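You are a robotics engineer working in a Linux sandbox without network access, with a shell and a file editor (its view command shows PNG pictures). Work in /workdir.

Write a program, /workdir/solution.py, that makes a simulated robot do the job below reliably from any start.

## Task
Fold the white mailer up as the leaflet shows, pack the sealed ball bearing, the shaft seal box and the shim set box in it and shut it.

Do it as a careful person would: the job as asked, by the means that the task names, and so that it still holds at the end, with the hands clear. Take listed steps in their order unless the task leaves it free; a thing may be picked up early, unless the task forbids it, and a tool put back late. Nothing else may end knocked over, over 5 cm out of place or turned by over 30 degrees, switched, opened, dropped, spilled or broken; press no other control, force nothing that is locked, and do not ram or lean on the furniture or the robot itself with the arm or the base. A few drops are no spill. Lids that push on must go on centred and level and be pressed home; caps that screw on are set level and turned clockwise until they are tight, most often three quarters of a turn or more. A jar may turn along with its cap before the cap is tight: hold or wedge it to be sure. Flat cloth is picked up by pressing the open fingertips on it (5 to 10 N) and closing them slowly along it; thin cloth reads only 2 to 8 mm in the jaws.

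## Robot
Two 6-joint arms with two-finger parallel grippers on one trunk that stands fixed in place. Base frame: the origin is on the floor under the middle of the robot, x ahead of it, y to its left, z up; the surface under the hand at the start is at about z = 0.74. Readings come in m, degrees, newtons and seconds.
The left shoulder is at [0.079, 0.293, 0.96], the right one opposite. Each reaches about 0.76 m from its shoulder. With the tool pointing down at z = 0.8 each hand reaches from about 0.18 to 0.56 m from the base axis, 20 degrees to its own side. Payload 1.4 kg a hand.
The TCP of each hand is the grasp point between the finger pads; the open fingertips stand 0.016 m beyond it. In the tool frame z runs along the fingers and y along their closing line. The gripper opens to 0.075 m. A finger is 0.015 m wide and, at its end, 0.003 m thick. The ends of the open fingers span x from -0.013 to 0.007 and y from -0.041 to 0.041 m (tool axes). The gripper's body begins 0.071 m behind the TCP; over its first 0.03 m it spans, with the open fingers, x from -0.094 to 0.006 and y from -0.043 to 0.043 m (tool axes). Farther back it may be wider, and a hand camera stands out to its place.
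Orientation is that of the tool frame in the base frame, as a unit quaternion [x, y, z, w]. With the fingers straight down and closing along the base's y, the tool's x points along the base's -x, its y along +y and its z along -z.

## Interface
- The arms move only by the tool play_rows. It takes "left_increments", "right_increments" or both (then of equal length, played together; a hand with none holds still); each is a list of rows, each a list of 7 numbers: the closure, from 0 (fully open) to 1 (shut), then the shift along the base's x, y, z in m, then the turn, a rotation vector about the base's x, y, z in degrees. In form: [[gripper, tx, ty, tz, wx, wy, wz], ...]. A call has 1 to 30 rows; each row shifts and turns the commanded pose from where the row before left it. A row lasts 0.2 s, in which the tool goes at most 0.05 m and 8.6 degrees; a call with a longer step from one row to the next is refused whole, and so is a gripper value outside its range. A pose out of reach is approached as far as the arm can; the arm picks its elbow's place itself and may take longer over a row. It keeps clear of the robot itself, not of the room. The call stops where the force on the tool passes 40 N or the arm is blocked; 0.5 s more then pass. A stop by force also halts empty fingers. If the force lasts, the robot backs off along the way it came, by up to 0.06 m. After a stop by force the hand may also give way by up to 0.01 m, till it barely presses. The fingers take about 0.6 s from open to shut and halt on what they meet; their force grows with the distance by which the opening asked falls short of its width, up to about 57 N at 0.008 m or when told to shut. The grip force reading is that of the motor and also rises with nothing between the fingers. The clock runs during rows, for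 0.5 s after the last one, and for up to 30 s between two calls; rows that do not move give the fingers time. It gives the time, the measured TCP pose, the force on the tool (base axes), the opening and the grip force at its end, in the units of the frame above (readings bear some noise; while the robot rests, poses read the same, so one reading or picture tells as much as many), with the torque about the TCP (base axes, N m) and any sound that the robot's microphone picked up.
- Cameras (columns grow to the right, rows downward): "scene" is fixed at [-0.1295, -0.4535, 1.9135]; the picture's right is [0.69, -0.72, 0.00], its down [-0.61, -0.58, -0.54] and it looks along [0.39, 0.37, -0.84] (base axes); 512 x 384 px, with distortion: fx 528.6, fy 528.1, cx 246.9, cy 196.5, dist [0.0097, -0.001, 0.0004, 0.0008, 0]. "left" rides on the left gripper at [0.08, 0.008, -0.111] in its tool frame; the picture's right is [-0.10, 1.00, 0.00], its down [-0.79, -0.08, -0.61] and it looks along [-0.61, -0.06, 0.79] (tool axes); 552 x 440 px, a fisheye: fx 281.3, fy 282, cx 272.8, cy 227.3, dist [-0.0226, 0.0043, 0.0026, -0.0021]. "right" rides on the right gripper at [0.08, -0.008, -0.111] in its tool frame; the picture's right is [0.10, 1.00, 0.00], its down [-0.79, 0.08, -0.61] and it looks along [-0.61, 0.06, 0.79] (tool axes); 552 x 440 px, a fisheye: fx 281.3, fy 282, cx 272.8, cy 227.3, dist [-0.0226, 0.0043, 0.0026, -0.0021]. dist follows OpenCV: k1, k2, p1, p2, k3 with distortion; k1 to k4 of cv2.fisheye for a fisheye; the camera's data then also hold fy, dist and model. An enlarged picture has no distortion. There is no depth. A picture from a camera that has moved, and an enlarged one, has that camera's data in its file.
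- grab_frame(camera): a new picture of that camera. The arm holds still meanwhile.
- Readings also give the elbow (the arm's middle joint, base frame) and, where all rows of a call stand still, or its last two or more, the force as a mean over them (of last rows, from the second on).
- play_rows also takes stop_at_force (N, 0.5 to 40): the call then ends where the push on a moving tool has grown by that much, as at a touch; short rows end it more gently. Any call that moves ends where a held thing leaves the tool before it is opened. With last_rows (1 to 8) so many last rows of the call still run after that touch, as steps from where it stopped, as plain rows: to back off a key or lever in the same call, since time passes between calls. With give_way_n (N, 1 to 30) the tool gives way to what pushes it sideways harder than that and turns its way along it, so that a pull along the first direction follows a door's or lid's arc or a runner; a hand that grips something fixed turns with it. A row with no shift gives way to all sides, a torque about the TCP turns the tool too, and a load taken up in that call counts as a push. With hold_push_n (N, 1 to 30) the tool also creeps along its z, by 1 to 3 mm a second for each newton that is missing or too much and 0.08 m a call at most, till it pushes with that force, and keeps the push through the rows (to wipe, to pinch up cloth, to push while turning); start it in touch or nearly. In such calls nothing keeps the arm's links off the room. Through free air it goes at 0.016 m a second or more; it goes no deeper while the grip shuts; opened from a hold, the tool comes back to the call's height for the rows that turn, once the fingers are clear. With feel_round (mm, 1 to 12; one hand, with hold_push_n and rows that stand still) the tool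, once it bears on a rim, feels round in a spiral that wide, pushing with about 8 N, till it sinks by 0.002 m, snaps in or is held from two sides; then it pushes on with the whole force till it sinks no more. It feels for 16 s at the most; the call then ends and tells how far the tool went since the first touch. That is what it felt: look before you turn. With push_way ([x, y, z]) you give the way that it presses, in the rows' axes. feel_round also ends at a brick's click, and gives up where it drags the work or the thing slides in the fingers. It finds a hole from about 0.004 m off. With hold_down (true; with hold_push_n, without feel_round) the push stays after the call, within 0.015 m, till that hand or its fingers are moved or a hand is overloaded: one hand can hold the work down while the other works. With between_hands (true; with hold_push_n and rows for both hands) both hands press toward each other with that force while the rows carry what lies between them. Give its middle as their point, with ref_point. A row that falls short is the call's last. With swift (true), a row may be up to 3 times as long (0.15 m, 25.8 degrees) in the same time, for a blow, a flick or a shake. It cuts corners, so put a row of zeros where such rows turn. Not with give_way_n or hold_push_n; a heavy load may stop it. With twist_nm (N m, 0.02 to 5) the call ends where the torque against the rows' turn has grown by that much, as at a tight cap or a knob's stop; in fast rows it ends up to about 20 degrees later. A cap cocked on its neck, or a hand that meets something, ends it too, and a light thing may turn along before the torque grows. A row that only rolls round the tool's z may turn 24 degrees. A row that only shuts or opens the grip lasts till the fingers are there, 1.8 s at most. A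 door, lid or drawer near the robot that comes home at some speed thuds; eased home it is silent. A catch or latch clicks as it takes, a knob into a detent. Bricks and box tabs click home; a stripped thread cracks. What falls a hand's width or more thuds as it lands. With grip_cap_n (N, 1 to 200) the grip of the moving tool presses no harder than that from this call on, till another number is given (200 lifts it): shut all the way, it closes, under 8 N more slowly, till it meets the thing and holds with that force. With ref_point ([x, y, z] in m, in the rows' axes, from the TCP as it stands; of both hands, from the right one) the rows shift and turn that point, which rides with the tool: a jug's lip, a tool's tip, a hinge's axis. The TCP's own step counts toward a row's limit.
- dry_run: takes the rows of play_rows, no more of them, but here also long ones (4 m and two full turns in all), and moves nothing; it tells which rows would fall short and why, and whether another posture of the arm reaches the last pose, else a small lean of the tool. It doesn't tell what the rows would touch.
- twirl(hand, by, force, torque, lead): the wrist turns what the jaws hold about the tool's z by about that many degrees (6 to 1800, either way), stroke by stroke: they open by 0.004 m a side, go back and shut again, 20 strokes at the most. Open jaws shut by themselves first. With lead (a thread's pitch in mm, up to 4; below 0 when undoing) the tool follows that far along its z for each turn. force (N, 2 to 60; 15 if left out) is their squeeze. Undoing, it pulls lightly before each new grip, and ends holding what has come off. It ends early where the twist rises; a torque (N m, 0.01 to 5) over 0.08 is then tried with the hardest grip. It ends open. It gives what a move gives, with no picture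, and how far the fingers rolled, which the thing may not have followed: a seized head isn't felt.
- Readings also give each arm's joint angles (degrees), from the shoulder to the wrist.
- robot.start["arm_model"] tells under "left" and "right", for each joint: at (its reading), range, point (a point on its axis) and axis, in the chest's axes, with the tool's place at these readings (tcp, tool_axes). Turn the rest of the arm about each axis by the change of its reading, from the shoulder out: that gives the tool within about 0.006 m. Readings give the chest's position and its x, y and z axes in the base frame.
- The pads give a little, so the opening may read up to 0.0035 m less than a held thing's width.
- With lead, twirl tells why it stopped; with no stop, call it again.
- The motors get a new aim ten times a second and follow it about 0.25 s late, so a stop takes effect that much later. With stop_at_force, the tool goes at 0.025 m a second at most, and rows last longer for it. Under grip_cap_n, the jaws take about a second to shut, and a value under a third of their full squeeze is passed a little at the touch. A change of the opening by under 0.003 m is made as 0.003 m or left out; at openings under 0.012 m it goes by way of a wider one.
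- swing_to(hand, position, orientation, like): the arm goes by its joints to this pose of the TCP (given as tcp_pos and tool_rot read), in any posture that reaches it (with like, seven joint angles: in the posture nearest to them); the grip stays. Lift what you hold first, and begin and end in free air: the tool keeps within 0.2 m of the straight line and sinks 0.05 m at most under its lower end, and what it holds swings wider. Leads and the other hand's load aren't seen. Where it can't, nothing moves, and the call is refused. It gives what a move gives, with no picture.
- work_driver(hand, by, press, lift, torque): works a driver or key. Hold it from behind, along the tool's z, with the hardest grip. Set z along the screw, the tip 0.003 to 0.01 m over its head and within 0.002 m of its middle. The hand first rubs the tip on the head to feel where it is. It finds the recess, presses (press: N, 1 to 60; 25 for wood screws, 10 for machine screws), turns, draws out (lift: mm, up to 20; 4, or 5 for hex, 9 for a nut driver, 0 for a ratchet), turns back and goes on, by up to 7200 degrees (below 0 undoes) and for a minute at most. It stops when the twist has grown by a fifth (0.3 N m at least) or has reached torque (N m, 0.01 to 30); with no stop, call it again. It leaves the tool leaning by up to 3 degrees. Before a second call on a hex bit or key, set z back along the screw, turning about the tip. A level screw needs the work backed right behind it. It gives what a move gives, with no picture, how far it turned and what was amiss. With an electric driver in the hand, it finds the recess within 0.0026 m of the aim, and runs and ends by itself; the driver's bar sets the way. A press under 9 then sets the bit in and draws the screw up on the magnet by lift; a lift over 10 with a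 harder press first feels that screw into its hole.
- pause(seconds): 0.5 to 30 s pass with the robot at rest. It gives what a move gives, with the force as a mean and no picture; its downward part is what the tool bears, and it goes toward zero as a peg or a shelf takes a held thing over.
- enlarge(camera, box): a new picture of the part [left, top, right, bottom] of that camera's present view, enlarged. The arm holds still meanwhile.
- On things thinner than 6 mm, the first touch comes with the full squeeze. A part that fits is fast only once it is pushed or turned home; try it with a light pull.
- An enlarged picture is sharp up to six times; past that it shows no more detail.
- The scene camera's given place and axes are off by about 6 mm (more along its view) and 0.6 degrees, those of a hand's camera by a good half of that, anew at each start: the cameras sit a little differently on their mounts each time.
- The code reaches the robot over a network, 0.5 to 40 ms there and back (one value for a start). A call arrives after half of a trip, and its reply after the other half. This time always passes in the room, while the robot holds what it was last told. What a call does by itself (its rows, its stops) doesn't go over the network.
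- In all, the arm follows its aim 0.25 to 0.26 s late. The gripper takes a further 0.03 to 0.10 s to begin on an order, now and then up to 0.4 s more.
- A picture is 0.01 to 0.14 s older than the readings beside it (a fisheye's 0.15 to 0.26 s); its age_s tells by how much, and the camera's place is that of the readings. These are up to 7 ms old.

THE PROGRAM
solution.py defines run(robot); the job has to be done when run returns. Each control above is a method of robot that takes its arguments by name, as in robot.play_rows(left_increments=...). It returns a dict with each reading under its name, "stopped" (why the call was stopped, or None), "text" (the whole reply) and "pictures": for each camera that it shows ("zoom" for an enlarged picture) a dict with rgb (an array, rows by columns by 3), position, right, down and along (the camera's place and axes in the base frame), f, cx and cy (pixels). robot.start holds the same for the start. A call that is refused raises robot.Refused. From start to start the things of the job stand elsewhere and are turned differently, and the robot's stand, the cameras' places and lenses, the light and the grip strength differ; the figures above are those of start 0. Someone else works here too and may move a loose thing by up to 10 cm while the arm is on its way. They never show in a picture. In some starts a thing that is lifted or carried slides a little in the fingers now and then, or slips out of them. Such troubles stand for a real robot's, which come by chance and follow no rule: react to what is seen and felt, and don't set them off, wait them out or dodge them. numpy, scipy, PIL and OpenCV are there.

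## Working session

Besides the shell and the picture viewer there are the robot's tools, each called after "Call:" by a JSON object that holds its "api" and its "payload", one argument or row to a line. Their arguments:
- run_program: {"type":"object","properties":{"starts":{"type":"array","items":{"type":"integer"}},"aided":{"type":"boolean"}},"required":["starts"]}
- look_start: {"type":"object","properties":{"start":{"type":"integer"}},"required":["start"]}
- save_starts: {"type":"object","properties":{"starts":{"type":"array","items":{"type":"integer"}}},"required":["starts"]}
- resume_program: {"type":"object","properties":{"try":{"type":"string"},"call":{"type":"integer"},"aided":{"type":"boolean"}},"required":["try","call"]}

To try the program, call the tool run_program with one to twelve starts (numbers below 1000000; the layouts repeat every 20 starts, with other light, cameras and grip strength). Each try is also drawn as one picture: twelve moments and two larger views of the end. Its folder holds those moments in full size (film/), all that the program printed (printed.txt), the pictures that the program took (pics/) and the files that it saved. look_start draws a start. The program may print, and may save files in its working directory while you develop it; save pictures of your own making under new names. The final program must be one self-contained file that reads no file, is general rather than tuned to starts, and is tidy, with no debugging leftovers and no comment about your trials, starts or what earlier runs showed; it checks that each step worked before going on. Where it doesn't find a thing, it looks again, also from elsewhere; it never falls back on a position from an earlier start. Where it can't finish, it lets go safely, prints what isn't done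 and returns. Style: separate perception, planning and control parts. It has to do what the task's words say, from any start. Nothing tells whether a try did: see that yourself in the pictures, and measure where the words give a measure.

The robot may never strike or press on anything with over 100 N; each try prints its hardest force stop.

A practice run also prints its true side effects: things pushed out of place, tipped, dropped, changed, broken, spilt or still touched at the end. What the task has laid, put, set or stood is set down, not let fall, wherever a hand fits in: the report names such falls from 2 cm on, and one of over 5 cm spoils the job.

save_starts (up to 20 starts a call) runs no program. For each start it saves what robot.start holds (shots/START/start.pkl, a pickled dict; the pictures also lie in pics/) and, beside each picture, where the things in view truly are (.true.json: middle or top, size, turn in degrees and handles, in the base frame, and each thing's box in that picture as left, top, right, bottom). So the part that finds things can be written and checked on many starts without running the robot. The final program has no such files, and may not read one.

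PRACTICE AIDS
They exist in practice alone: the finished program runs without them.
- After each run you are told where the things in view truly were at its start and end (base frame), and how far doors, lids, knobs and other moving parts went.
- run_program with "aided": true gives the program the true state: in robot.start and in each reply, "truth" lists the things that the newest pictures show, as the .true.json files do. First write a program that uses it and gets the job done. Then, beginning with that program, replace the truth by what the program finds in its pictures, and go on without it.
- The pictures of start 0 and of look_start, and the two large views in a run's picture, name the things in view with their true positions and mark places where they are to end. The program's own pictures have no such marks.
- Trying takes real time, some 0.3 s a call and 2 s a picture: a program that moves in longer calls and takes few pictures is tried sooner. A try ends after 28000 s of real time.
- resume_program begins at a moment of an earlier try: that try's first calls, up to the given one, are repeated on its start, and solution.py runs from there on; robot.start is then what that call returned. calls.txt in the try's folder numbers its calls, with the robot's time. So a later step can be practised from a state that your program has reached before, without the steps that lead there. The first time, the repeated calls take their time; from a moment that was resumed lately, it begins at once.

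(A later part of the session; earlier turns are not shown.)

```bash
cd /workdir && cat src/c_plan.py
```

```text
# ======================================================================================
# Planning
# ======================================================================================

OPEN = 75.0
DOWN = np.diag([-1.0, 1.0, -1.0])
MIRROR = np.diag([1.0, -1.0, 1.0, 1.0])
RIM = 65.7
U, V, Z = np.eye(3)

# One leg of a path: the pose, jaw opening (mm) and load (N, N m) to end with (None: as they are),
# the longest step (mm), the least number of rows, and whether to go by the joints.
Way = namedtuple("Way", "pose gap load step rows free", defaults=(None, None, None, 25, 1, False))
NO_LOAD = np.zeros(6)


def tool(yaw=0, out=0, lean=0):
    """The right hand pointing down, turned by yaw, with its wrist out to its side and leaning toward the robot."""
    return rot_y(-lean) @ rot_x(out) @ rot_z(yaw) @ DOWN


def spot(panel, angles, u, v, z=CARD / 2):
    """Where a point of the flat blank is at these fold angles (mm)."""
    return apply(panel_pose(panel, angles), np.array([u, v, z]) * MM) / MM


def crease_moment(length, angle):
    """What it takes to bend a crease of that length (mm) by an angle from its rest, in N m."""
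    return 1.2 * length * MM * np.clip(angle / 7, -1, 1)


def ramp(x, *pairs):
    return np.interp(x, *zip(*pairs))


def rolled(outer, turn):
    """The angles of the right side's creases when they have that turn in all."""
    top = ramp(turn - outer, (0, 0), (100, 80), (160, 90))
    return {"right outer wall": outer, "right wall top": top, "right inner wall": turn - outer - top}


def behind(rot, gap, inward):
    """The lower corner of the face of the open finger that pushes along inward."""
    return 7, -np.sign(rot[:, 1] @ inward) * gap / 2, 16


def foremost(rot, way):
    """The part of the shut fingertips that leads along a way."""
    x, y, _ = np.clip(12 * (way @ rot), -1, 1)
    return 1 + 6 * x, CARD * y, 16


class Station:
    """Paths on the mailer. They are written for the right hand and mirrored for the left."""

    def __init__(self, frame, hand):
        self.frame = frame
        self.flip = MIRROR if hand == "left" else np.eye(4)

    def pose(self, rot, place, point=TIP, carrier=np.eye(4)):
        """The pose that has a point of the tool at a place, perhaps on a panel that carries it."""
        local = pose(rot, (np.array(place, float) - rot @ np.array(point, float)) * MM)
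        return self.frame @ self.flip @ carrier @ local @ self.flip

    def way(self, rot, place, point=TIP, carrier=np.eye(4), push=None, at=None, twist=(0, 0, 0), **options):
        """A leg to that pose. The tool pushes (N) at its point, or at another place, and twists (N m)."""
        goal = self.pose(rot, place, point, carrier)
        if push is not None:
            frame = self.frame @ self.flip
            force = frame[:3, :3] @ np.array(push, float)
            where = apply(carrier, np.array(place) * MM) if at is None else np.array(at) * MM
            torque = frame[:3, :3] @ np.array(twist, float) * np.linalg.det(self.flip)
            options["load"] = np.r_[force, np.cross(apply(frame, where) - goal[:3, 3], force) + torque]
        return Way(goal, **options)

    # ---- Holding the card down

    def hold(self, u, v, rot, force, brace=0 * Z, z=CARD):
        """The way above a place, and the ways to press on it, braced against what the other hand will do."""
        place, point = np.array([u, v, z]), foremost(rot, -Z)
        return (self.way(rot, place + 12 * Z, point, gap=0),
                [self.way(rot, place, point, step=5), self.way(rot, place, point, push=-force * Z, rows=3),
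                 self.way(rot, place, point, push=brace - force * Z, rows=2)])

    # ---- Prying a flat panel up by the friction of a fingertip on its edge, then swinging it from behind.
    #      The tool is turned a little, so that the fingertip's lowest corner meets the edge first.

    def pry(self, rot, gap, edge, inward, crease, top, squeeze):
        """The way beside the edge, the ways to bear on it, the ways up along edge(angle), and the ways off."""
        point, flat = behind(rot, gap, inward), edge(0) * [1, 1, 0]
        bear = [self.way(rot, flat - 5 * inward - 5 * Z, point, step=4),
                self.way(rot, flat + 12 * inward - 4 * Z, point, rows=4),
                self.way(rot, flat + 14 * inward - Z, point, rows=4),
                self.way(rot, flat - 3 * Z, point, rows=4, push=squeeze * inward),
                self.way(rot, flat + Z, point, rows=4, push=squeeze * inward)]
        rise = []
        for angle in spaced(0, top, top / 10):
            across = unit(edge(angle + 1) - edge(angle))
            lift = crease_moment(crease, angle) * np.radians(1) / (np.linalg.norm(edge(angle + 1) - edge(angle)) * MM)
            rise.append(self.way(rot, edge(angle), point, push=lift * across + squeeze * (across[2] * inward - across @ inward * Z)))
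        off = [self.way(rot, edge(0.55 * top), point, push=2 * inward, rows=3),
               self.way(rot, edge(0.55 * top) - 14 * inward, point, load=NO_LOAD, rows=2)]
        return self.way(rot, flat - 5 * inward + 8 * Z, point, gap=gap), bear, rise, off

    def swing(self, rot, gap, hinge, inward, width, angle, effort=0, **options):
        """A finger behind a panel: the edge lies on the finger's face, from upright on its tip lies on the panel."""
        along, across = sind(angle) * Z - cosd(angle) * inward, cosd(angle) * Z + sind(angle) * inward
        place = np.array([*hinge, CARD / 2]) + width * along - CARD / 2 * across
        place += ramp(angle, (75, 10), (95, 0)) * unit(0.17 * inward - Z) - ramp(angle, (75, 0), (95, 13)) * along
        push = effort / (width * MM) * across + ramp(angle, (40, 2), (75, 0)) * inward
        return self.way(rot, place, behind(rot, gap, inward), gap=gap, **({"push": push} if effort else {}), **options)

    def wing_lift(self):
        rot, hinge, width = tool(-7, 10, 20), (192, -86.8), 53.9

        def edge(angle):
            return spot("right lid wing", {"right lid wing": angle}, hinge[0], hinge[1] - width, 0)

        def way(angle, effort=0, more=0, **options):
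            return self.swing(rot, 56, hinge, V, width + more, angle, effort * crease_moment(110, angle), **options)

        under = [way(13, more=9, step=6), way(17, step=6)]
        away = [way(75, load=NO_LOAD, rows=2), way(45, step=15), way(35, more=25)]
        return self.pry(rot, 56, edge, V, 110, 42, 6), under, [way(a, 1) for a in spaced(17, 105, 7.5)], away

    def front_start(self, v=-60, press=24):
        """One fingertip stands on the floor behind the crease, the other nips the edge, and the hand rolls over the first."""
        def way(lean, span, z, press=0, effort=0, **options):
            rot, turn = tool(95, 8, lean), effort * crease_moment(190, 3 - lean)
            return self.way(rot, [-54, v, z], behind(rot, span, -U), twist=turn * V,
                            push=turn / 0.063 * (cosd(lean) * Z - sind(lean) * U) - press * Z, **options)

        stand = [way(4, OPEN, CARD, step=4), way(3, OPEN, CARD, press, rows=6)]
        nip = [way(3, 70, CARD, press, gap=0, rows=5), Way(rows=3)]
        roll = [way(lean, 69, CARD, press, 1) for lean in spaced(3, -43, 3.5)]
        off = [way(-22, 69, CARD, 15, rows=6), way(-22, OPEN, CARD, 6, gap=OPEN, rows=3), way(-22, OPEN, 20, load=NO_LOAD)]
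        return way(4, OPEN, 12, gap=OPEN), stand, nip, roll, off

    def front_lift(self, start):
        hinge, width = (-61.5, -70), 62.7

        def way(angle, effort=0, more=0, **options):
            rot, gap = tool(90, ramp(angle, (15, 8), (100, 35)), 10), ramp(angle, (50, 56), (110, 36))
            return self.swing(rot, gap, hinge, U, width + more, angle, effort * crease_moment(190, angle), **options)

        first = max(15, start - 9)
        under = [way(first - 3, more=9, step=6), way(first, step=6)]
        away = [way(a, (a - 75) / 80) for a in spaced(152, 80, 9)] + [way(70, load=NO_LOAD, rows=2), way(70, more=30)]
        return under, [way(a, 1) for a in spaced(first, 152, 6.6)], away

    # ---- The back wall, carried by the lid's wing with the lid folding back

    def on_wing(self, back, lid, wing, depth=17, effort=0, **options):
        wall, top = effort * crease_moment(190, back), effort * crease_moment(175, lid)
        carrier = panel_pose("right lid wing", {"back wall": back, "lid": lid, "right lid wing": wing})
        return self.way(rot_z(4) @ tool(0, 90), [170, -86.8 - depth, CARD / 2], carrier=carrier,
                        push=(cosd(back) * Z - sind(back) * U) * (wall - top) / 0.063, twist=-top * V,
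                        at=[61.5 + 63 * cosd(back), -60, 63 * sind(back)], **options)

    def back_fold(self, angles):
        wall, lid, wing = (angles[name] for name in ("back wall", "lid", "right lid wing"))

        def way(angle):
            fade, bend = ramp(angle, (wall, 1), (wall + 45, 0)), ramp([angle, wall], (40, 0), (75, -32), (152, -108))
            return self.on_wing(angle, bend[0] + fade * (lid - bend[1]), 35 + fade * (wing - 35), effort=1, step=15)

        reach = [self.on_wing(wall, lid, wing + 8, 85, gap=24), self.on_wing(wall, lid, wing + 3, 58), self.on_wing(wall, lid, wing, step=8)]
        back = [self.on_wing(152 - 66 * t, -108 + 52 * t, 35, effort=1 - t, step=15) for t in spaced(0, 1, 0.1)]
        away = [Way(load=NO_LOAD, rows=2), Way(gap=34, rows=3), self.on_wing(86, -56, 35, 85, step=15)]
        return reach, [way(angle) for angle in spaced(wall, 152, 5)], back + away

    # ---- An ear pinched and twisted, far enough to spring back to a right angle

    def on_ear(self, wall, wall_angle, angle, back=0, turn=0, tilt=0, effort=0, **options):
        sign, ear = -1 if wall == "front" else 1, f"right {wall} ear"
        rot = np.array([[0, 0, -sign], [-sign, 0, 0], [0, 1, 0]]) @ rot_y(0 if wall == "front" else -35)
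        return self.way(rot_x(turn) @ rot_y(-tilt) @ rot, [sign * (61.5 + 42), -94.8 - 34, CARD / 2 - tilt / 8],
                        (1 + turn / 4, 0, 16 + back), panel_pose(ear, {wall + " wall": wall_angle, ear: angle}),
                        push=0 * Z, twist=-sign * effort * crease_moment(57, angle) * Z, **options)

    def ear_twist(self, wall, wall_angle, start):
        """A front ear is met turned, to spare the wrist's range; a back ear tilted, to pass the lid's wing."""
        first, tilt, gap = (max(start, 18), 0, 56) if wall == "front" else (start, 20, 26)

        def way(angle, back=0, **options):
            return self.on_ear(wall, wall_angle + tilt * ramp(angle, (start, 0.4), (50, 0)), angle, back, **options)

        reach = [self.on_ear(wall, wall_angle, start, back, start - first, tilt, gap=gap, step=10) for back in (38, 0)]
        return (reach, way(first, gap=0, rows=6), [way(a, effort=1) for a in spaced(first, 152, 6.4)],
                [way(a, effort=(a - 86) / 66) for a in spaced(152, 86, 6.4)] + [Way(gap=24, rows=2), way(86, 45, step=15)])

    def steady(self, wall_angle, ear_angle):
        """A back ear pinched and drawn down: it stands the back wall upright against the weight of the lid."""
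        reach = [self.on_ear("back", wall_angle, ear_angle, back, gap=26, step=10) for back in (38, 0)]
        draw = [self.on_ear("back", angle, ear_angle) for angle in spaced(wall_angle, 89, 3)]
        return reach, [Way(gap=0, rows=4), *draw, Way(rows=2)], [Way(gap=24, rows=3), self.on_ear("back", 87, ear_angle, 45, step=15)]

    # ---- A side wall rolled in: one finger turns the inner wall over, the other comes to back the outer wall

    def side_lift(self):
        def edge(turn):
            return spot("right inner wall", rolled(0.35 * turn, turn), 0, -228.9, 0)

        return self.pry(tool(-6, 10, 8), 56, edge, V, 180, 75, 5)

    def on_side(self, turn):
        """The inner fingertip on the inner wall, when the side's three creases have that turn in all.

        On the way down it slides toward the free edge: its drag creases the wall's top, which then presses the tabs home."""
        angles = rolled(ramp(turn, (25, 6), (47, 14), (75, 33), (125, 82), (145, 90)), turn)
        depth = ramp(turn, (65, 40), (110, 43), (135, 44), (167, 44), (190, 37), (240, 55), (270, 52))
        tip = spot("right inner wall", angles, -8, -168 - depth, 0)
        if turn < 65:
            tip = spot("right inner wall", angles, -8, -228.9, 0) + 21 * (cosd(65) * V - sind(65) * Z)
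        out = ramp(turn, (150, 45), (180, 40), (215, 15), (248, -5), (270, 0))
        span = (tip[1] + 99.6) / cosd(out) + 55 * sind(max(0, -out))
        gap = ramp(turn, (70, 0), (135, 74), (168, 74), (180, min(74, span)))
        across = np.array([0, sind(turn), cosd(turn)])
        push = ramp(turn, (25, 1), (115, 1.3), (135, 3)) * across if turn < 180 else -3 * Z
        return self.way(tool(0, out, 8), tip, (1, gap / 2, 16), gap=gap, push=push)

    def side_roll(self, sprung):
        """The ways under the side, those that raise it, that turn its inner wall down, and that close it.

        A side that has sprung back is raised by the outer finger, as its inner wall is bent over already."""
        def low(v, z, gap=0, **options):
            return self.way(tool(0, 45, 8), [-8, v, z], (1, -gap / 2, 16), gap=gap, **options)

        if sprung:
            over, under = 195, [low(-172, 66, 74), low(-138, 32, 74, step=8)]
            rise = [*(low(v, 31, 74, push=4 * V) for v in spaced(-138, -100, 5)), self.on_side(over)._replace(rows=6)]
        else:
            over, under = 167, [low(-250, 24), low(-236, 9, step=8), low(-219, 9, step=8)]
            rise = [*map(self.on_side, spaced(20, over, 7))]
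        return under, rise, [*map(self.on_side, spaced(over, 240, 7))], [*map(self.on_side, spaced(240, 270, 4))]

    def astride_side(self, z, **options):
        return self.way(tool(0, 0, 8), [-8, -95, z], **options)

    def side_stroke(self, height, squeeze):
        """The jaws slide down the double wall. It closes as they get farther from its top, and they drag its tabs into their slots."""
        return [self.astride_side(z, push=-min(1.5 * squeeze, 16) * Z, rows=rows) for z, rows in ((height - 2, 4), (height - 26, 10))]

    def side_press(self):
        """The way above the double wall, and the ways to press its top home."""
        def way(z, **options):
            return self.way(tool(90), [0, -93, z], **options)

        return way(78, gap=0), [way(67, step=4), way(66, push=-21 * Z, rows=5), Way(rows=2)]

    def on_front(self, z=42, **options):
        """The jaws astride the front wall of the finished tray."""
        return self.way(tool(90, 20), [-61.5, -35, z], **options)

    # ---- The lid's wings and its tuck, each pinched and twisted

    def wing_twist(self, angles, start, first, last):
        """The tool meets the wing at the first angle that its wrist allows, and turns it on to the last."""
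        first, rest = max(start, first), max(0.58 * last, first)

        def way(angle, depth=20, turn=0, effort=0, **options):
            carrier = panel_pose("right lid wing", {**angles, "right lid wing": angle})
            return self.way(rot_x(-turn) @ rot_z(-20) @ tool(0, 90), [192 - depth / 3, -86.8 - depth, CARD / 2 - turn / 5],
                            carrier=carrier, push=0 * Z, twist=-effort * crease_moment(110, 90) * carrier[:3, 0], **options)

        return ([way(start, depth, first - start, gap=36, step=12) for depth in (70, 20)], way(first, gap=0, rows=5),
                [way(a, effort=1) for a in spaced(first, last, 6.4)],
                [way(a, effort=(a - rest) / (last - rest)) for a in spaced(last, rest, 6.4)] + [Way(gap=26, rows=2), way(rest, 70, step=15)])

    def tuck_twist(self, angles):
        """An open finger draws the lid up by the tuck's edge, till the tuck stands between the jaws."""
        wall, start = angles["back wall"], angles["back wall"] + angles["lid"]

        def at(slope, angle, reach):
            return spot("tuck", {"back wall": wall, "lid": slope - wall, "tuck": angle}, 244 + reach, -20)

        def draw(slope, beyond=-3, **options):
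            rot, down = tool(90, 35, 4), sind(4) * U - cosd(4) * Z
            place = at(slope, angles["tuck"], 56.6) + beyond * U + ramp(slope, (27, 17), (42, 24), (75, 38)) * down
            return self.way(rot, place, behind(rot, OPEN, -U), gap=OPEN, **options)

        def twist(slope, angle, bend=0, lift=0, reach=18, **options):
            across, turn = cosd(slope) * Z - sind(slope) * U, bend * crease_moment(165, 90)
            return self.way(tool(90, 35, slope + angle - 90), at(slope, angle, reach), at=at(slope, angle, 0), twist=-turn * V,
                            push=(lift * crease_moment(175, 90) - turn) / 0.119 * across, **options)

        slopes = spaced(start, max(78, start + 5), 4)
        return (draw(start, 12), [draw(a, push=1.3 * (cosd(a) * Z - sind(a) * U) - 1.5 * U) for a in slopes],
                twist(74, 24, gap=0, rows=8),
                [twist(ramp(a, (24, 74), (116, 54)), a, 1) for a in spaced(24, 116, 7)] + [Way(rows=7)]
                + [twist(54 + 52 * t, 116 - 54 * t, 1 - t, t) for t in spaced(0, 1, 0.1)] + [Way(rows=10)],
                [twist(a, 62) for a in spaced(106, 82, 6)] + [Way(gap=40, rows=3), twist(82, 62, reach=80)])

    # ---- The lid shut by the open jaws: the far finger draws it over, the near one bends the tuck in

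    def on_lid(self, slope, reach, lean, gap=OPEN, off=0 * Z, push=0 * Z, **options):
        """The far fingertip on the lid, that far (mm) from the tuck's crease, and near the hand that holds the box."""
        rot, place = tool(90, 30, lean), spot("lid", {"back wall": 90, "lid": slope - 90}, 244 - reach, 40, 0)
        return self.way(rot, place + off, behind(rot, gap, -U), gap=gap, push=push, **options)

    def astride(self, slope, angle, reach, off=0, **options):
        """The near fingertip on the tuck as well."""
        angles = {"back wall": 90, "lid": slope - 90, "tuck": angle}
        span = spot("lid", angles, 244 - reach, 0, 0) - spot("tuck", angles, 244 + ramp(angle, (90, 38), (130, 34)), 0, -off)
        return self.on_lid(slope, reach, np.degrees(np.arctan2(span[2], span[0])), np.linalg.norm(span), **options)

    def lid_tuck(self, start, rest):
        """The way behind the lid, the ways that bend the tuck, those that put it in behind the front wall, and the last push."""
        over, low = max(start, 115), max(start, 136)

        def draw(slope, beyond=0):
            return self.on_lid(slope, ramp(slope, (85, 0), (100, 14)), ramp(slope, (75, 0), (115, -18), (145, 10)),
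                               off=beyond * U - ramp(slope, (85, 17), (100, 0)) * Z, push=ramp(slope, (start, 0), (over + 1, -1.2)) * U)

        def bend(angle):
            return self.astride(over, angle, ramp(angle, (rest, 14), (128, 40)),
                                push=ramp(angle, (rest, -1), (90, 1), (128, 1.5)) * U - ramp(angle, (rest, 0), (128, 6)) * Z)

        def lower(slope):
            return self.astride(slope, 128, 40, push=ramp(slope, (115, 1.5), (128, -0.5), (136, 0)) * U - ramp(slope, (130, 6), (140, 4)) * Z)

        return (draw(start, 14),
                [*map(draw, spaced(start, over, 4)), self.astride(over, rest, 14, 9, push=-U, rows=4),
                 *map(bend, [*spaced(rest, 128, 6), 128, 128]), *map(lower, spaced(over, low, 3.5))],
                [*map(lower, spaced(low, 163, 3.4)),
                 *(self.on_lid(slope, 40, lean, gap, push=-4.5 * Z) for slope, gap, lean in ((164, 38, 26), (165, 44, 15), (167, 52, 7), (169, OPEN, 2))),
                 *(self.on_lid(slope, 40, -2, push=-5 * Z) for slope in spaced(169, 180, 2.8))],
                [self.on_lid(180, 40, -2, push=-14 * Z, rows=4)])

    # ---- The parts

    def set_down(self, part, grasp, lean):
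        """The ways past the lid and over the box's wall, those down to its floor and along it, and the way up from there."""
        rot = tool(0, 0, lean) if part.across else tool(90, lean)
        taken = self.flip @ inverse(self.frame) @ grasp @ self.flip
        lowered, slid = part.places

        def way(v, z, u=2, rot=rot, **options):
            return self.way(rot, [u, v, z + GRIP_HEIGHT], **options)

        return ([way(-215, CARRY, -10, taken[:3, :3]), way(-205, CARRY, -10), way(-155, RIM + 16), way(lowered, RIM + 16), Way(rows=2)],
                [way(lowered, 14, step=14), way(lowered, 7, step=3), way(slid, 7, step=3), way(slid, CARD + 1, step=2)],
                way(slid, RIM + 20, step=14))


GRIP_HEIGHT = 6
CARRY = 28


def raised(p, height):
    return pose(place=height * MM * Z) @ p


def grasps(part, place):
    """The poses in which the jaws can take a part, each with its lean."""
    for turn in np.arange(0, 360, part.symmetry):
        for lean in (10, 18, 26):
            rot = rot_z(heading(place) + turn) @ tool(0, 0, lean)
            yield pose(rot, place[:3, 3] + GRIP_HEIGHT * MM * Z - rot @ np.array(TIP) * MM), lean


def aside(lean, place):
    """The ways that carry a part to a place on the table and set it down there, and the way up from it."""
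    rot = tool(0, 0, lean)
    down = pose(rot, place + GRIP_HEIGHT * MM * Z - rot @ np.array(TIP) * MM)
    return [Way(raised(down, CARRY)), Way(rows=2)], [Way(raised(down, 8), step=8), Way(raised(down, 1), step=2)], Way(raised(down, 55))


def patch(frame, *bounds):
    """The plots of the ground that lie in a rectangle of a frame: u from and to, v from and to."""
    uv = (GROUND - frame[:2, 3] / MM) @ frame[:2, :2]
    return ((uv > bounds[::2]) & (uv < bounds[1::2])).all(-1)


def under_blank(frame, margin=0):
    plots = (OUTLINE.label((GROUND - frame[:2, 3] / MM) @ frame[:2, :2]) < 255).astype(np.uint8)
    return cv2.dilate(plots, np.ones((1 + 2 * round(margin / PLOT),) * 2)) > 0


def under_part(part, place, margin):
    length, width = np.array(part.size[:2]) / 2 + margin
    return patch(place, -length, length, -width, width)


def first_place(table):
    """Where the blank lies while its back wall is folded: in front of the robot, and short of what stands behind it."""
    ahead = GROUND[:, 0, 0]
    blocked = (table[:, abs(GROUND[0, :, 1]) < 110].mean(1) < 0.6) & (ahead > 560)
    return pose(place=[np.clip(ahead[blocked].min(initial=1000) - 312, 285, 325) * MM, 0, TABLE])


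# Where it lies while the tray is folded, and where the tray stands while its lid is.
SECOND_PLACE = pose(place=[0.374, 0, TABLE])
LAST_PLACE = pose(rot_z(-2.5), [0.355, -0.004, TABLE])


def between(start, goal):
    """The frames through which the mailer slides."""
    distance, angle = apart(start, goal)
    return [blend(start, goal, t) for t in (0, *spaced(0, 1, 1 / max(3, distance / 0.012, angle / 3)))]


def swept(start, place):
    """The plots that the blank passes on its way to a place."""
    return np.any([under_blank(blend(start, place, t)) for t in np.linspace(0, 1, 16)], 0)


def wing_work(place):
    """The plots that the right hand needs at the lid's wing."""
    return patch(place, 160, 270, -215, 0)


def tray_work(place):
    """The plots that the blank and the hands need while the tray is folded, and that lie under its lid."""
    return under_blank(place) | patch(place, -30, 60, -275, 275) | patch(place, -125, 300, -178, 178)


def free_place(part, lean, near, shoulder, needed, table, others):
    """Where a part is best set aside, lying lengthwise: within reach, clear of the work, of the table's edges and of others."""
    def share(plots, length, width):
        return cv2.blur(plots.astype(np.float32), (round(width / PLOT) | 1, round(length / PLOT) | 1))

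    length, width = np.array(part.size[:2]) + 24
    far = np.maximum(0, np.linalg.norm(GROUND - shoulder[:2] / MM, axis=-1) - 505) + np.maximum(0, 287 + 2 * lean - GROUND[..., 0])
    cost = (3000 * share(needed | ~table, length, width) + 6000 * share(others, length, 105) + 300 * share(~table, 150, 150)
            + 5 * far + 0.15 * np.linalg.norm(GROUND - near[:2] / MM, axis=-1))
    return np.r_[GROUND.reshape(-1, 2)[cost.argmin()] * MM, TABLE]


def crowding(grasp, others):
    """How much of the room for the open fingers is taken."""
    return sum((patch(pose(rot_z(heading(grasp)), grasp[:3, 3]), -22, 14, side - 14, side + 14) & others).sum() for side in (-42, 42))


def slide(hand, frames, u, v, rot, force):
    """The ways of a fingertip that presses on the blank and takes it through these frames."""
    ways = [Station(frame, hand).hold(u, v, rot, force)[1][1]._replace(rows=1) for frame in frames]
    for before, way in zip(ways, ways[1:]):
        way.load[:3] += 0.55 * force * unit(way.pose[:3, 3] - before.pose[:3, 3] + 1e-6 * Z)
    return ways[1:] + [ways[-1]._replace(rows=3)]


# Where the right hand stands over the mailer to look at it.
VANTAGE = tool(20, 0, 0), (-25, -135, 170)
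LID_VANTAGE = tool(75, 15, 15), (70, -170, 200)
SHUT_VANTAGE = tool(85, 32, 5), (-15, -150, 190)

# Where the right hand stands (turn, place in mm) to see the blank and learn its arm's errors.
SURVEY = [(tool(0, 0, 6), (310, -125, 980)), (tool(10, 10, 25), (480, -130, 880)), (tool(0, 50, 0), (420, -150, 860)),
          (tool(-45, 5, 0), (370, -130, 850)), (tool(25, 10, 8), (370, -220, 830)), (tool(90, 35, 10), (370, -110, 850)),
          (tool(90, 5, -5), (290, -160, 830)), (tool(30, 0, -10), (340, -130, 880))]

# Where it stands to search the table.
SEARCH = [(tool(0, 5, 15), (430, -250, 930)), (tool(10, 10, 30), (520, -190, 940)), (tool(0, 5, 0), (310, -270, 930)),
          (tool(0, 0, 10), (400, -120, 960)), (tool(-20, 20, 20), (480, -330, 900))]
```

```bash
cd /workdir && cat src/d_arms.py src/e_eyes.py
```

```text
# ======================================================================================
# Control
# ======================================================================================


class Trouble(Exception):
    """A step that did not work and cannot be mended."""


class Arm:
    """What one arm is asked to do, and the corrections that make it do so."""

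    def __init__(self, hand, start):
        self.hand = hand
        self.chain = Chain(start["arm_model"][hand], np.array(start["chest position"]))
        self.errors = Errors(self.chain)
        self.gap = OPEN
        self.lost = False
        self.restart(start)

    def restart(self, reply):
        """Takes up the arm where it stands."""
        self.q = read_joints(reply, self.hand)
        self.command = read_pose(reply, self.hand)
        self.side = np.zeros(6)
        self.trim = np.zeros(6)
        self.load = NO_LOAD
        self.trail = []

    def rewind(self, command, q, load, gap):
        """Takes up the arm at a row that it could not quite reach."""
        self.command, self.q, self.load, self.gap, self.lost = command, q, load, gap, True

    def true_pose(self, q):
        return self.errors.true_pose(q, self.chain.sag(q, self.load))

    def joints_for(self, goal, near, load=NO_LOAD):
        return self.errors.joints_for(goal, near, self.chain.sag(near, load))

    def give(self, load):
        """How far a load would move the free hand."""
        jac = self.chain.jacobian(self.q)[1]
        return jac[:3] @ (jac.T @ load * (1 / STIFFNESS + FLEX))

    def step_to(self, q, load):
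        """The commands that bring the joints to q against their friction, with a load on the tool."""
        side = np.clip(self.side + (q - self.q) / np.radians(0.15), -1, 1)
        self.trim = self.trim * (1 - abs(side - self.side) / 3)
        self.q, self.load, self.side = q, load, side
        weight, work = self.chain.torques(q, load)
        aim = q + (FRICTION + GEAR_FRICTION * abs(weight - work)) * side - DROOP * weight + self.trim + work / STIFFNESS
        goal = self.chain.forward(np.clip(aim, self.chain.limits[:, 0] + 0.01, self.chain.limits[:, 1] - 0.01))
        distance, angle = apart(self.command, goal)
        count = int(max(distance / 0.048, angle / 8.4)) + 1
        start, rows = self.command, []
        for i in range(count):
            aim = blend(start, goal, (i + 1) / count)
            turn = np.degrees(log_rot(aim[:3, :3] @ self.command[:3, :3].T))
            rows.append([np.clip(1 - self.gap / OPEN, 0, 1), *(aim[:3, 3] - self.command[:3, 3]), *turn])
            self.command = aim
            self.trail.append((aim, q, load, self.gap))
        return rows

    def rows_for(self, ways):
        rows = []
        for way in ways:
            start, q, gap, load = self.true_pose(self.q), self.q, self.gap, self.load
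            goal = start if way.pose is None else way.pose
            new_gap = gap if way.gap is None else way.gap
            new_load = load if way.load is None else way.load
            distance, angle = apart(start, goal)
            count = int(np.ceil(max(distance / (way.step * MM), angle / 6.5, way.rows, 1) - 0.05))
            if way.free:
                end = self.joints_for(goal, self.seed_for(goal))[0]
                count = max(count, int(np.ceil(abs(end - q).max() / np.radians(6.5))))
            for i in range(1, count + 1):
                t = i / count
                self.gap = gap + (new_gap - gap) * t
                share = load + (new_load - load) * t
                if way.free:
                    self.trim = self.trim * (1 - t)
                    joints = q + (end - q) * t
                else:
                    joints = self.joints_for(blend(start, goal, t), self.q, share)[0]
                rows += self.step_to(joints, share)
        return rows

    def retrace(self, trail):
        """The rows that take up the rest of a path that was cut short."""
        rows = []
        for _, q, load, self.gap in trail:
            rows += self.step_to(q, load)
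        return rows

    def strain(self, goal):
        """How ill a pose suits the arm: out of reach, near a joint's end, or with the camera at the robot's plank."""
        q, miss = self.joints_for(goal, self.seed_for(goal))
        room = np.degrees(np.minimum(q - self.chain.limits[:, 0], self.chain.limits[:, 1] - q))
        plank = apply(goal, [[0.096, 0, -0.124], [-0.094, 0, -0.088]])[:, 0].min() < 0.18
        stretch = np.maximum(0, 1 - room[2] / 35)
        return miss / MM + np.maximum(0, 1 - room / 15).sum() + stretch + abs(q[5]) / 10 + 10 * plank

    def seed_for(self, goal):
        """The posture from which the goal is reached best."""
        seeds = [np.r_[self.chain.home[:5], roll] for roll in np.radians([-80, 0, 80])]
        return min((self.chain.solve(goal, seed) for seed in seeds), key=lambda found: round(found[1], 4))[0]


class Arms:
    """Moves both arms along paths of true poses."""

    def __init__(self, robot):
        self.robot = robot
        self.reply = robot.start
        self.clicks = 0
        self.arm = {hand: Arm(hand, robot.start) for hand in HANDS}

    def where(self, hand):
        return self.arm[hand].true_pose(read_joints(self.reply, hand))

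    def aim(self, hand):
        return self.arm[hand].true_pose(self.arm[hand].q)

    def opening(self, hand):
        return self.reply[hand + "_gripper_width"] / MM

    def squeeze(self, hand):
        return self.reply[hand + "_grasp_force"]

    def move(self, paths, **options):
        """Plays a list of ways for each hand, both at once."""
        return self.play({hand: self.arm[hand].rows_for(ways) for hand, ways in paths.items()}, **options)

    def play(self, rows, carrying=False, **options):
        """Plays rows, and tells whether all of them ran.

        It goes on after a row that falls a little short, and, unless a part is carried, after card has left the jaws."""
        count = max(len(part) for part in rows.values())
        trails = {hand: self.arm[hand].trail[-len(part):] for hand, part in rows.items()}
        for hand, part in rows.items():
            self.arm[hand].trail = []
            part += [[part[-1][0], 0, 0, 0, 0, 0, 0]] * (count - len(part))
        for first in range(0, count, 30):
            chunk = {hand + "_increments": [[float(x) for x in row] for row in part[first:first + 30]]
                     for hand, part in rows.items()}
            self.reply = self.robot.play_rows(**chunk, **options)
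            self.clicks += str(self.reply.get("heard")).count("click")
            short = re.search(r"out of reach.*?row (\d+)(?:.*?short by ([\d.]+) m)?", self.reply["text"])
            if self.reply["stopped"]:
                row = re.search(r"row (\d+)", self.reply["text"])
                done = min(first + (int(row[1]) if row else 30), count - 1)
                for arm in self.arm.values():
                    arm.restart(self.reply)
                    arm.lost = True
                go_on = not carrying and "left the tool" in self.reply["stopped"]
            elif short:
                done = first + int(short[1])
                for hand, trail in trails.items():
                    self.arm[hand].rewind(*trail[min(done, len(trail)) - 1])
                go_on = float(short[2] or 1) < 0.01
            else:
                continue
            if not go_on or done == count:
                return go_on
            return self.play({hand: self.arm[hand].retrace(trail[min(done, len(trail) - 1):]) for hand, trail in trails.items()},
                             carrying=carrying, **options)
        return True

    def follow(self, hand, ways, chunk=3, hold=0):
        """Plays a path against creases in short calls, and holds its end for some seconds.

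        While the hand lags, the planned load is scaled up and the aim runs ahead; far behind, the path waits."""
        effort, lead, ahead = 1.0, 0.0, Z
        places = [apply(p, np.array(TIP) * MM) for p in [self.aim(hand)] + [way.pose for way in ways]]
        legs = []
        for way, step in zip(ways, np.diff(places, axis=0)):
            ahead = unit(step) if np.linalg.norm(step) > 0.5 * MM else ahead
            legs.append((way, ahead))
        parts = [legs[i:i + chunk] for i in range(0, len(legs), chunk)]
        for part in parts + [[(ways[-1]._replace(rows=7), ahead)]] * round(hold / 2):
            for _ in range(4):
                aims = [way._replace(pose=pose(place=lead * MM * ahead) @ way.pose, load=way.load * effort) for way, ahead in part]
                if not self.move({hand: aims}):
                    return False
                way, ahead = part[-1]
                lag = apply(way.pose - self.where(hand), np.array(TIP) * MM) @ ahead / MM
                swing = 0.3 * self.arm[hand].give(way.load) @ ahead / MM
                gain = 0.6 * lag / (swing ** 2 + 3 ** 2)
                effort = np.clip(effort + gain * 0.3 * swing, 0.5, 2.2)
                lead = np.clip(lead + gain * 3 ** 2, -10, 12)
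                part = [(way._replace(rows=2), ahead)]
                if lag < 9:
                    break
            else:
                return False
        return True

    def track(self, hand, ways, axes):
        """Plays a path whose loads are guesses: along some axes they are corrected by what the fingertips miss."""
        arm, more = self.arm[hand], np.zeros(6)
        for first in range(0, len(ways), 2):
            self.move({hand: [way._replace(load=way.load + more) for way in ways[first:first + 2]]})
            miss = apply(self.aim(hand) - self.where(hand), np.array(TIP) * MM)
            give = np.column_stack([arm.give(load) for load in np.eye(6)[axes]])
            more[axes] = np.clip(more[axes] + 0.6 * np.linalg.solve(give[axes], miss[axes]), -7, 7)

    def resume(self, hand):
        """Makes the command of a free hand known again after a call was cut short."""
        arm = self.arm[hand]
        if not arm.lost:
            return
        standing = self.reply
        try:
            self.reply = self.robot.swing_to(hand=hand, position=standing[hand + "_tcp_pos"],
                                             orientation=standing[hand + "_tool_rot"], like=standing[hand + "_joint angles"])
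        except self.robot.Refused:
            return
        arm.restart(standing)
        arm.lost = False

    def settle(self, *hands, within=1.5):
        """Trims the joints of free hands till they stand where they are meant to."""
        for _ in range(3):
            rows = {}
            for hand in hands:
                arm = self.arm[hand]
                if np.linalg.norm(apply(self.where(hand) - self.aim(hand), np.array(TIP) * MM)) < within * MM:
                    continue
                miss = arm.q - read_joints(self.reply, hand)
                off = abs(miss) >= np.radians(0.17)
                pulling = np.sign(miss) * arm.side > 0.99
                arm.trim = arm.trim + np.where(off, miss * np.where(pulling, 0.9, 0.3), 0)
                arm.side = np.where(off, np.sign(miss), arm.side)
                rows[hand] = arm.step_to(arm.q, arm.load) + arm.step_to(arm.q, arm.load)
            if not rows:
                return
            self.play(rows)

    def wait(self, seconds):
        self.reply = self.robot.pause(seconds=seconds)


class Eyes:
    """What is known of the mailer, the parts and the table, kept up to date with the hand cameras."""

    def __init__(self, arms):
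        self.arms = arms
        self.white = {}
        self.frame = None
        self.angles = {name: 0.0 for name in PANELS if name != "floor"}
        self.parts = {}
        self.packed = set()
        self.table = None
        self.views = []

    def shoot(self, hand):
        picture = self.arms.robot.grab_frame(camera=hand)["pictures"][hand]
        arm, q = self.arms.arm[hand], read_joints(self.arms.reply, hand)
        self.white.setdefault(hand, white_of(picture))
        return Shot(hand, q, arm.chain.sag(q), View(picture, inverse(arm.chain.forward(q)) @ camera_pose(picture), self.white[hand]))

    def view(self, shot):
        """A picture, placed where the camera truly was."""
        errors = self.arms.arm[shot.hand].errors
        return shot.lens.placed(errors.true_pose(shot.q, shot.sag) @ shot.lens.place @ errors.camera)

    def sight_blank(self, shot):
        """Where a camera sees the flat blank, in its own frame, or None."""
        view = self.view(shot)
        best = max((fit([view], frame, {}, {}, (0.01, 0.01), (20, 4), (30, 20, 14, 9, 5, 3, 2))
                    for frame in (find_blank(view), self.frame) if frame is not None), key=lambda found: found.matched)
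        if best.matched < 90 or best.spread[3:6].max() > 2.5:
            return None
        blank = inverse(best.views[0].place) @ best.frame
        if self.frame is None:
            self.frame = view.place @ blank
        return blank

    def learn(self, sightings):
        """Corrects both arms by pictures with the blank in them, maps the table, and tells whether the pictures agree."""
        seen = [(shot, blank) for shot, blank in sightings if blank is not None]
        if any(sum(shot.hand == hand for shot, _ in seen) < 5 for hand in HANDS):
            return False
        errors, self.frame, scatter = calibrate({hand: arm.chain for hand, arm in self.arms.arm.items()}, seen, self.frame)
        if scatter > 2:
            return False
        for hand in HANDS:
            self.arms.arm[hand].errors = errors[hand]
        views = [self.view(shot) for shot, _ in sightings]
        self.table = bare_table(views) | under_blank(self.frame, 8)
        for part in PARTS:
            if self.sight(part, views):
                self.table |= under_part(part, self.parts[part], 12)
        return True

    def look(self, expect):
        """Updates the mailer and the parts from new pictures, and tells whether they showed the mailer.

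        expect holds the angles that the last step should have left."""
        views = [self.view(self.shoot(hand)) for hand in HANDS]
        found = read_mailer(views, self.frame, self.angles, expect)
        frame = self.frame
        for _ in range(3):
            if merit(found) < 0.25:
                frame = find_mailer(views, frame, {**self.angles, **expect})
                found = max(found, read_mailer(views, frame, self.angles, expect), key=merit)
        if merit(found) < 0.2 or found.matched < 120 or found.spread[:2].max() > 2.5:
            return False
        self.frame, self.angles, self.views = found.frame, found.angles, found.views
        for part in PARTS:
            if part not in self.packed:
                self.sight(part, views)
        return True

    def sight(self, part, views):
        """Notes where a part lies if a picture shows all of it, and tells whether one does."""
        place, score = max((find_part(view, part) for view in views), key=lambda found: found[1])
        if score > 0.72:
            self.parts[part] = place
        return score > 0.72

    def others(self, part):
        """The plots of the table on which the other parts lie."""
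        plots = np.zeros(GROUND.shape[:2], bool)
        for other, place in self.parts.items():
            if other != part:
                plots |= under_part(other, place, 0)
        return plots

    def askew(self, part):
        """How far a part sits from the middle of the jaws that carry it."""
        foot = apply(self.arms.where(part.hand), np.array(TIP) * MM) - GRIP_HEIGHT * MM * Z
        place, score = find_part(self.view(self.shoot(part.hand)), part, foot[2])
        return np.clip(place[:3, 3] - foot, -12 * MM, 12 * MM) if score > 0.72 else 0 * Z

    def in_box(self, part):
        """Whether the hand that stands over the mailer sees its part inside."""
        place, score = find_part(self.view(self.shoot(part.hand)), part, TABLE + CARD * MM)
        return score > 0.4 and (abs(apply(inverse(self.frame), place[:3, 3])[:2]) < (50 * MM, 80 * MM)).all()
```

```bash
cd /workdir && grep -n "^def \|^class \|    def " src/b_sight.py && sed -n '/^def support/,/^def find_mailer/p' src/b_sight.py; sed -n '/^class View/,/^def /p' src/b_sight.py
```

```text
8:def camera_pose(picture):
12:def white_of(picture):
18:def read_at(image, pixels):
23:class View:
26:    def __init__(self, picture, place, white):
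40:    def placed(self, place):
45:    def tinted(self, name):
52:    def project(self, points):
62:    def from_above(self, image, xs, ys, z):
68:class Outline:
74:    def __init__(self):
81:    def label(self, uv):
85:    def along(self, index):
97:    def poses(self, frame, angles):
103:    def depth(self, poses, eye, points):
113:    def seen(self, view, frame, angles):
145:def match(view, edges, reach):
162:def agreement(view, frame, angles):
174:def fit(views, frame, angles, doubts, loose=(20, 6), slack=(1.5, 0.3), reaches=(14, 9, 5, 3, 2)):
182:    def state(x, index=None):
187:    def offsets(x, index, edges):
214:def carried_by(name):
216:    def hangs(other):
221:def support(found, changes, panels=slice(None)):
226:def merit(found):
231:def read_mailer(views, frame, angles, expect):
246:def find_blank(view):
264:def find_mailer(views, frame, angles):
285:def bare_table(views):
294:def find_carton(view, part, floor):
310:def find_bearing(view, part, floor):
321:def find_part(view, part, floor=TABLE):
325:def find_tip(image, near):
344:def find_tips(lenses):
354:def calibrate(chains, sightings, frame):
359:    def state(x):
363:    def misses(x):
def support(found, changes, panels=slice(None)):
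    """The number of edge points that speak for some panels, with some fold angles changed."""
    return sum(agreement(view, found.frame, {**found.angles, **changes})[panels].sum() for view in found.views)


def merit(found):
    """The share of the edges in view that the pictures bear out."""
    return support(found, {}) / (1 + sum(len(OUTLINE.seen(view, found.frame, found.angles).panel) for view in found.views))


def read_mailer(views, frame, angles, expect):
    """Fits the mailer from the angles that a step should have left, and checks each of these against all others."""
    sprung = [name for name, angle in angles.items() if angle not in (0, 90)]
    doubts = {**dict.fromkeys(sprung, 3), **dict.fromkeys(expect, 8)}
    found = fit(views, frame, {**angles, **expect}, doubts)
    if support(found, angles) > support(found, {}) + 20:
        found = fit(views, frame, angles, doubts)
    for name, angle in expect.items():
        choices = [found.angles[name], *range(min(angle - 40, -15), max(angle + 40, 15), 3)]
        scores = [support(found, {name: choice}, carried_by(name)) for choice in choices]
        if max(scores) > scores[0] + 0.2 * abs(scores[0]) + 5:
            found = fit(views, found.frame, {**found.angles, name: choices[np.argmax(scores)]}, doubts)
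    return found


def find_blank(view):
    """The pose of the flat blank that agrees best with a picture."""
    cell = 4
    xs, ys = np.arange(-200, 1000, cell) * MM, np.arange(-750, 750, cell) * MM
    ground = view.from_above(view.card - view.table, xs, ys, TABLE)
    span = np.arange(-330, 331, cell)
    grid, best = np.stack(np.meshgrid(span, span, indexing="ij"), -1), (-1, None)
    for yaw in range(-90, 91, 3):
        shape = (OUTLINE.label(grid @ rot_z(yaw)[:2, :2]) < 255).astype(np.float32)
        shape = cv2.morphologyEx(shape, cv2.MORPH_CLOSE, np.ones((3, 3)))
        pattern = 2.5 * shape - 1.5 * cv2.dilate(shape, np.ones((13, 13)))
        scores = cv2.matchTemplate(ground, pattern.astype(np.float32), cv2.TM_CCORR) / abs(pattern).sum()
        row, column = np.unravel_index(scores.argmax(), scores.shape)
        if scores.max() > best[0]:
            best = scores.max(), pose(rot_z(yaw), [xs[row] + 330 * MM, ys[column] + 330 * MM, TABLE])
    return best[1]


def find_mailer(views, frame, angles):
class View:
    """A hand camera's picture, sorted into card, table and the brown of cut edges."""

    def __init__(self, picture, place, white):
        self.place = place
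        self.focal = np.array([picture["f"], picture.get("fy", picture["f"])])
        self.centre = np.array([picture["cx"], picture["cy"]])
        self.fisheye = picture["dist"] if picture.get("model") == "fisheye" else None
        self.colour = cv2.GaussianBlur(picture["rgb"].astype(np.float32), (0, 0), 0.7) / white
        red, green, blue = self.colour.transpose(2, 0, 1)
        high, low = self.colour.max(2), self.colour.min(2)
        self.light = (red + blue) / 2
        self.table = ((green - red > 0.07 * (green + red) + 0.01) & (green > blue)).astype(np.float32)
        self.card = ((high - low < 0.14 * high) & (low > 0.42)).astype(np.float32) * (1 - self.table)
        self.brown = cv2.morphologyEx(np.maximum(red - blue, 0) * (red > green), cv2.MORPH_TOPHAT, np.ones((13, 13)))
        self.near_brown = cv2.dilate((self.brown > 0.09).astype(np.float32), np.ones((5, 5)))

    def placed(self, place):
        view = copy.copy(self)
        view.place = place
        return view

    def tinted(self, name):
        """Where the picture has the colour of a part."""
        red, green, blue = self.colour.transpose(2, 0, 1) + 0.02
        return {"yellow": (green > 1.5 * blue) & (red > 1.05 * green) & (red < 1.7 * green),
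                "purple": (red > 1.12 * green) & (blue > 1.12 * green) & (blue < 1.4 * red),
                "blue": (blue > 1.1 * green) & (blue > 1.12 * red)}[name].astype(np.uint8)

    def project(self, points):
        """The pixels of points in the base frame."""
        x = apply(inverse(self.place), points)
        if self.fisheye is None:
            return x[..., :2] / np.maximum(x[..., 2:], 1e-3) * self.focal + self.centre
        radius = np.linalg.norm(x[..., :2], axis=-1, keepdims=True) + 1e-12
        angle = np.minimum(np.arctan2(radius, x[..., 2:]), 1.5)
        bent = angle * np.polyval([*self.fisheye[::-1], 1], angle ** 2)
        return x[..., :2] / radius * bent * self.focal + self.centre

    def from_above(self, image, xs, ys, z):
        """An image laid out on a level plane, with a row for each x and a column for each y."""
        grid = np.stack([*np.meshgrid(xs, ys, indexing="ij"), np.full((len(xs), len(ys)), z)], -1)
        return cv2.remap(image, self.project(grid).astype(np.float32), None, cv2.INTER_LINEAR)


class Outline:
    """Points along the edges of all panels, and which of them a camera sees."""

    NAMES = list(PANELS)
    CORNER = np.array([-140.0, -245.0])

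    def __init__(self):
        self.labels = np.full((900, 980), 255, np.uint8)
        for index, panel in enumerate(PANELS.values()):
            cv2.fillPoly(self.labels, [((np.array(panel.outline) - self.CORNER)[:, ::-1] * 32).astype(np.int32)], index, shift=4)
        samples = [sample for index in range(len(PANELS)) for sample in self.along(index)]
        self.panel, self.point, self.normal, self.cut = map(np.array, zip(*samples))

    def label(self, uv):
        cells = np.clip(np.nan_to_num((uv - self.CORNER) * 2 + 0.5), 0, np.array(self.labels.shape) - 1).astype(int)
        return self.labels[cells[..., 0], cells[..., 1]]

    def along(self, index):
        name = self.NAMES[index]
        corners = np.array(PANELS[name].outline)
        joined = [i for i, other in enumerate(self.NAMES) if name == PANELS[other].parent or other == PANELS[name].parent]
        sense = np.sign(cv2.contourArea(corners.astype(np.float32), True))
        for a, b in zip(corners, np.roll(corners, -1, 0)):
            count, normal = int(np.linalg.norm(b - a) / 4), unit([b[1] - a[1], a[0] - b[0]]) * sense
            for t in (np.arange(count) + 0.5) / count:
                u, v = point = a + t * (b - a)
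                if abs(v) < 228 or not 17 < abs(u) < 47:
                    yield index, np.r_[point, CARD / 2] * MM, np.r_[normal, 0], self.label(point + normal) not in joined

    def poses(self, frame, angles):
        found = {None: frame}
        for name, panel in PANELS.items():
            found[name] = found[panel.parent] @ hinge_pose(name, angles.get(name, 0))
        return np.array([found[name] for name in PANELS])

    def depth(self, poses, eye, points):
        """Where the lines from the eye to these points (at 1) first meet a panel."""
        nearest = np.full(len(points), np.inf)
        for index, place in enumerate(poses):
            start, rays = apply(inverse(place), eye) / MM, (points - eye) @ place[:3, :3] / MM
            t = (CARD * (start[2] > CARD / 2) - start[2]) / (rays[:, 2] + 1e-12)
            hit = (t > 0) & (self.label(start[:2] + t[:, None] * rays[:, :2]) == index)
            nearest = np.where(hit, np.minimum(nearest, t), nearest)
        return nearest

    def seen(self, view, frame, angles):
        """The visible cut edges and rims against the table, with their pixels and the way out of the panel."""
        poses, eye = self.poses(frame, angles), view.place[:3, 3]
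        rots = poses[self.panel, :3, :3]
        middle = np.einsum("nij,nj->ni", rots, self.point) + poses[self.panel, :3, 3]
        normal, up = np.einsum("nij,nj->ni", rots, self.normal), rots[:, :, 2]
        rays = middle - eye
        pixel = np.linalg.norm(rays, axis=1) / view.focal[0]
        rays /= np.linalg.norm(rays, axis=1, keepdims=True)
        side = np.cross(rays, np.cross(normal, up))
        length = np.linalg.norm(side, axis=1)
        side *= (np.sign((side * normal).sum(1)) / (length + 1e-9))[:, None]
        cut = self.cut & ((rays * normal).sum(1) < 0) & (CARD * MM * abs((side * up).sum(1)) > 1.3 * pixel)
        rise = np.where(cut, 0, -np.sign((rays * up).sum(1)) * CARD / 2 * MM)
        place, out = middle + rise[:, None] * up, np.maximum(3.5 * pixel, 3 * MM)[:, None] * side
        inside, outside, face = np.split(self.depth(poses, eye, np.vstack([place - out, place + out, middle + MM * normal])), 3)
        rim = np.isinf(outside) & (abs(inside - 1) < 0.08) & ((side * normal).sum(1) > 0.25)
        pixels = view.project(place)
        keep = np.where(cut, face > 0.99, rim) & (length > 0.35)
        keep &= ((pixels > 5) & (pixels < np.array(view.light.shape[::-1]) - 6)).all(1)
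        along = view.project(place + MM * np.cross(normal, up)) - pixels
        way = along[:, ::-1] * [1, -1] / (np.linalg.norm(along, axis=1, keepdims=True) + 1e-9)
        way *= np.sign(((view.project(place + out) - pixels) * way).sum(1))[:, None]
        local = self.point + rise[:, None] * [0, 0, 1]
        return Edges(*(part[keep] for part in (self.panel, local, cut, pixels, way)))


Edges = namedtuple("Edges", "panel point cut pixels way")
Fit = namedtuple("Fit", "frame angles views spread matched")
OUTLINE = Outline()


def match(view, edges, reach):
```

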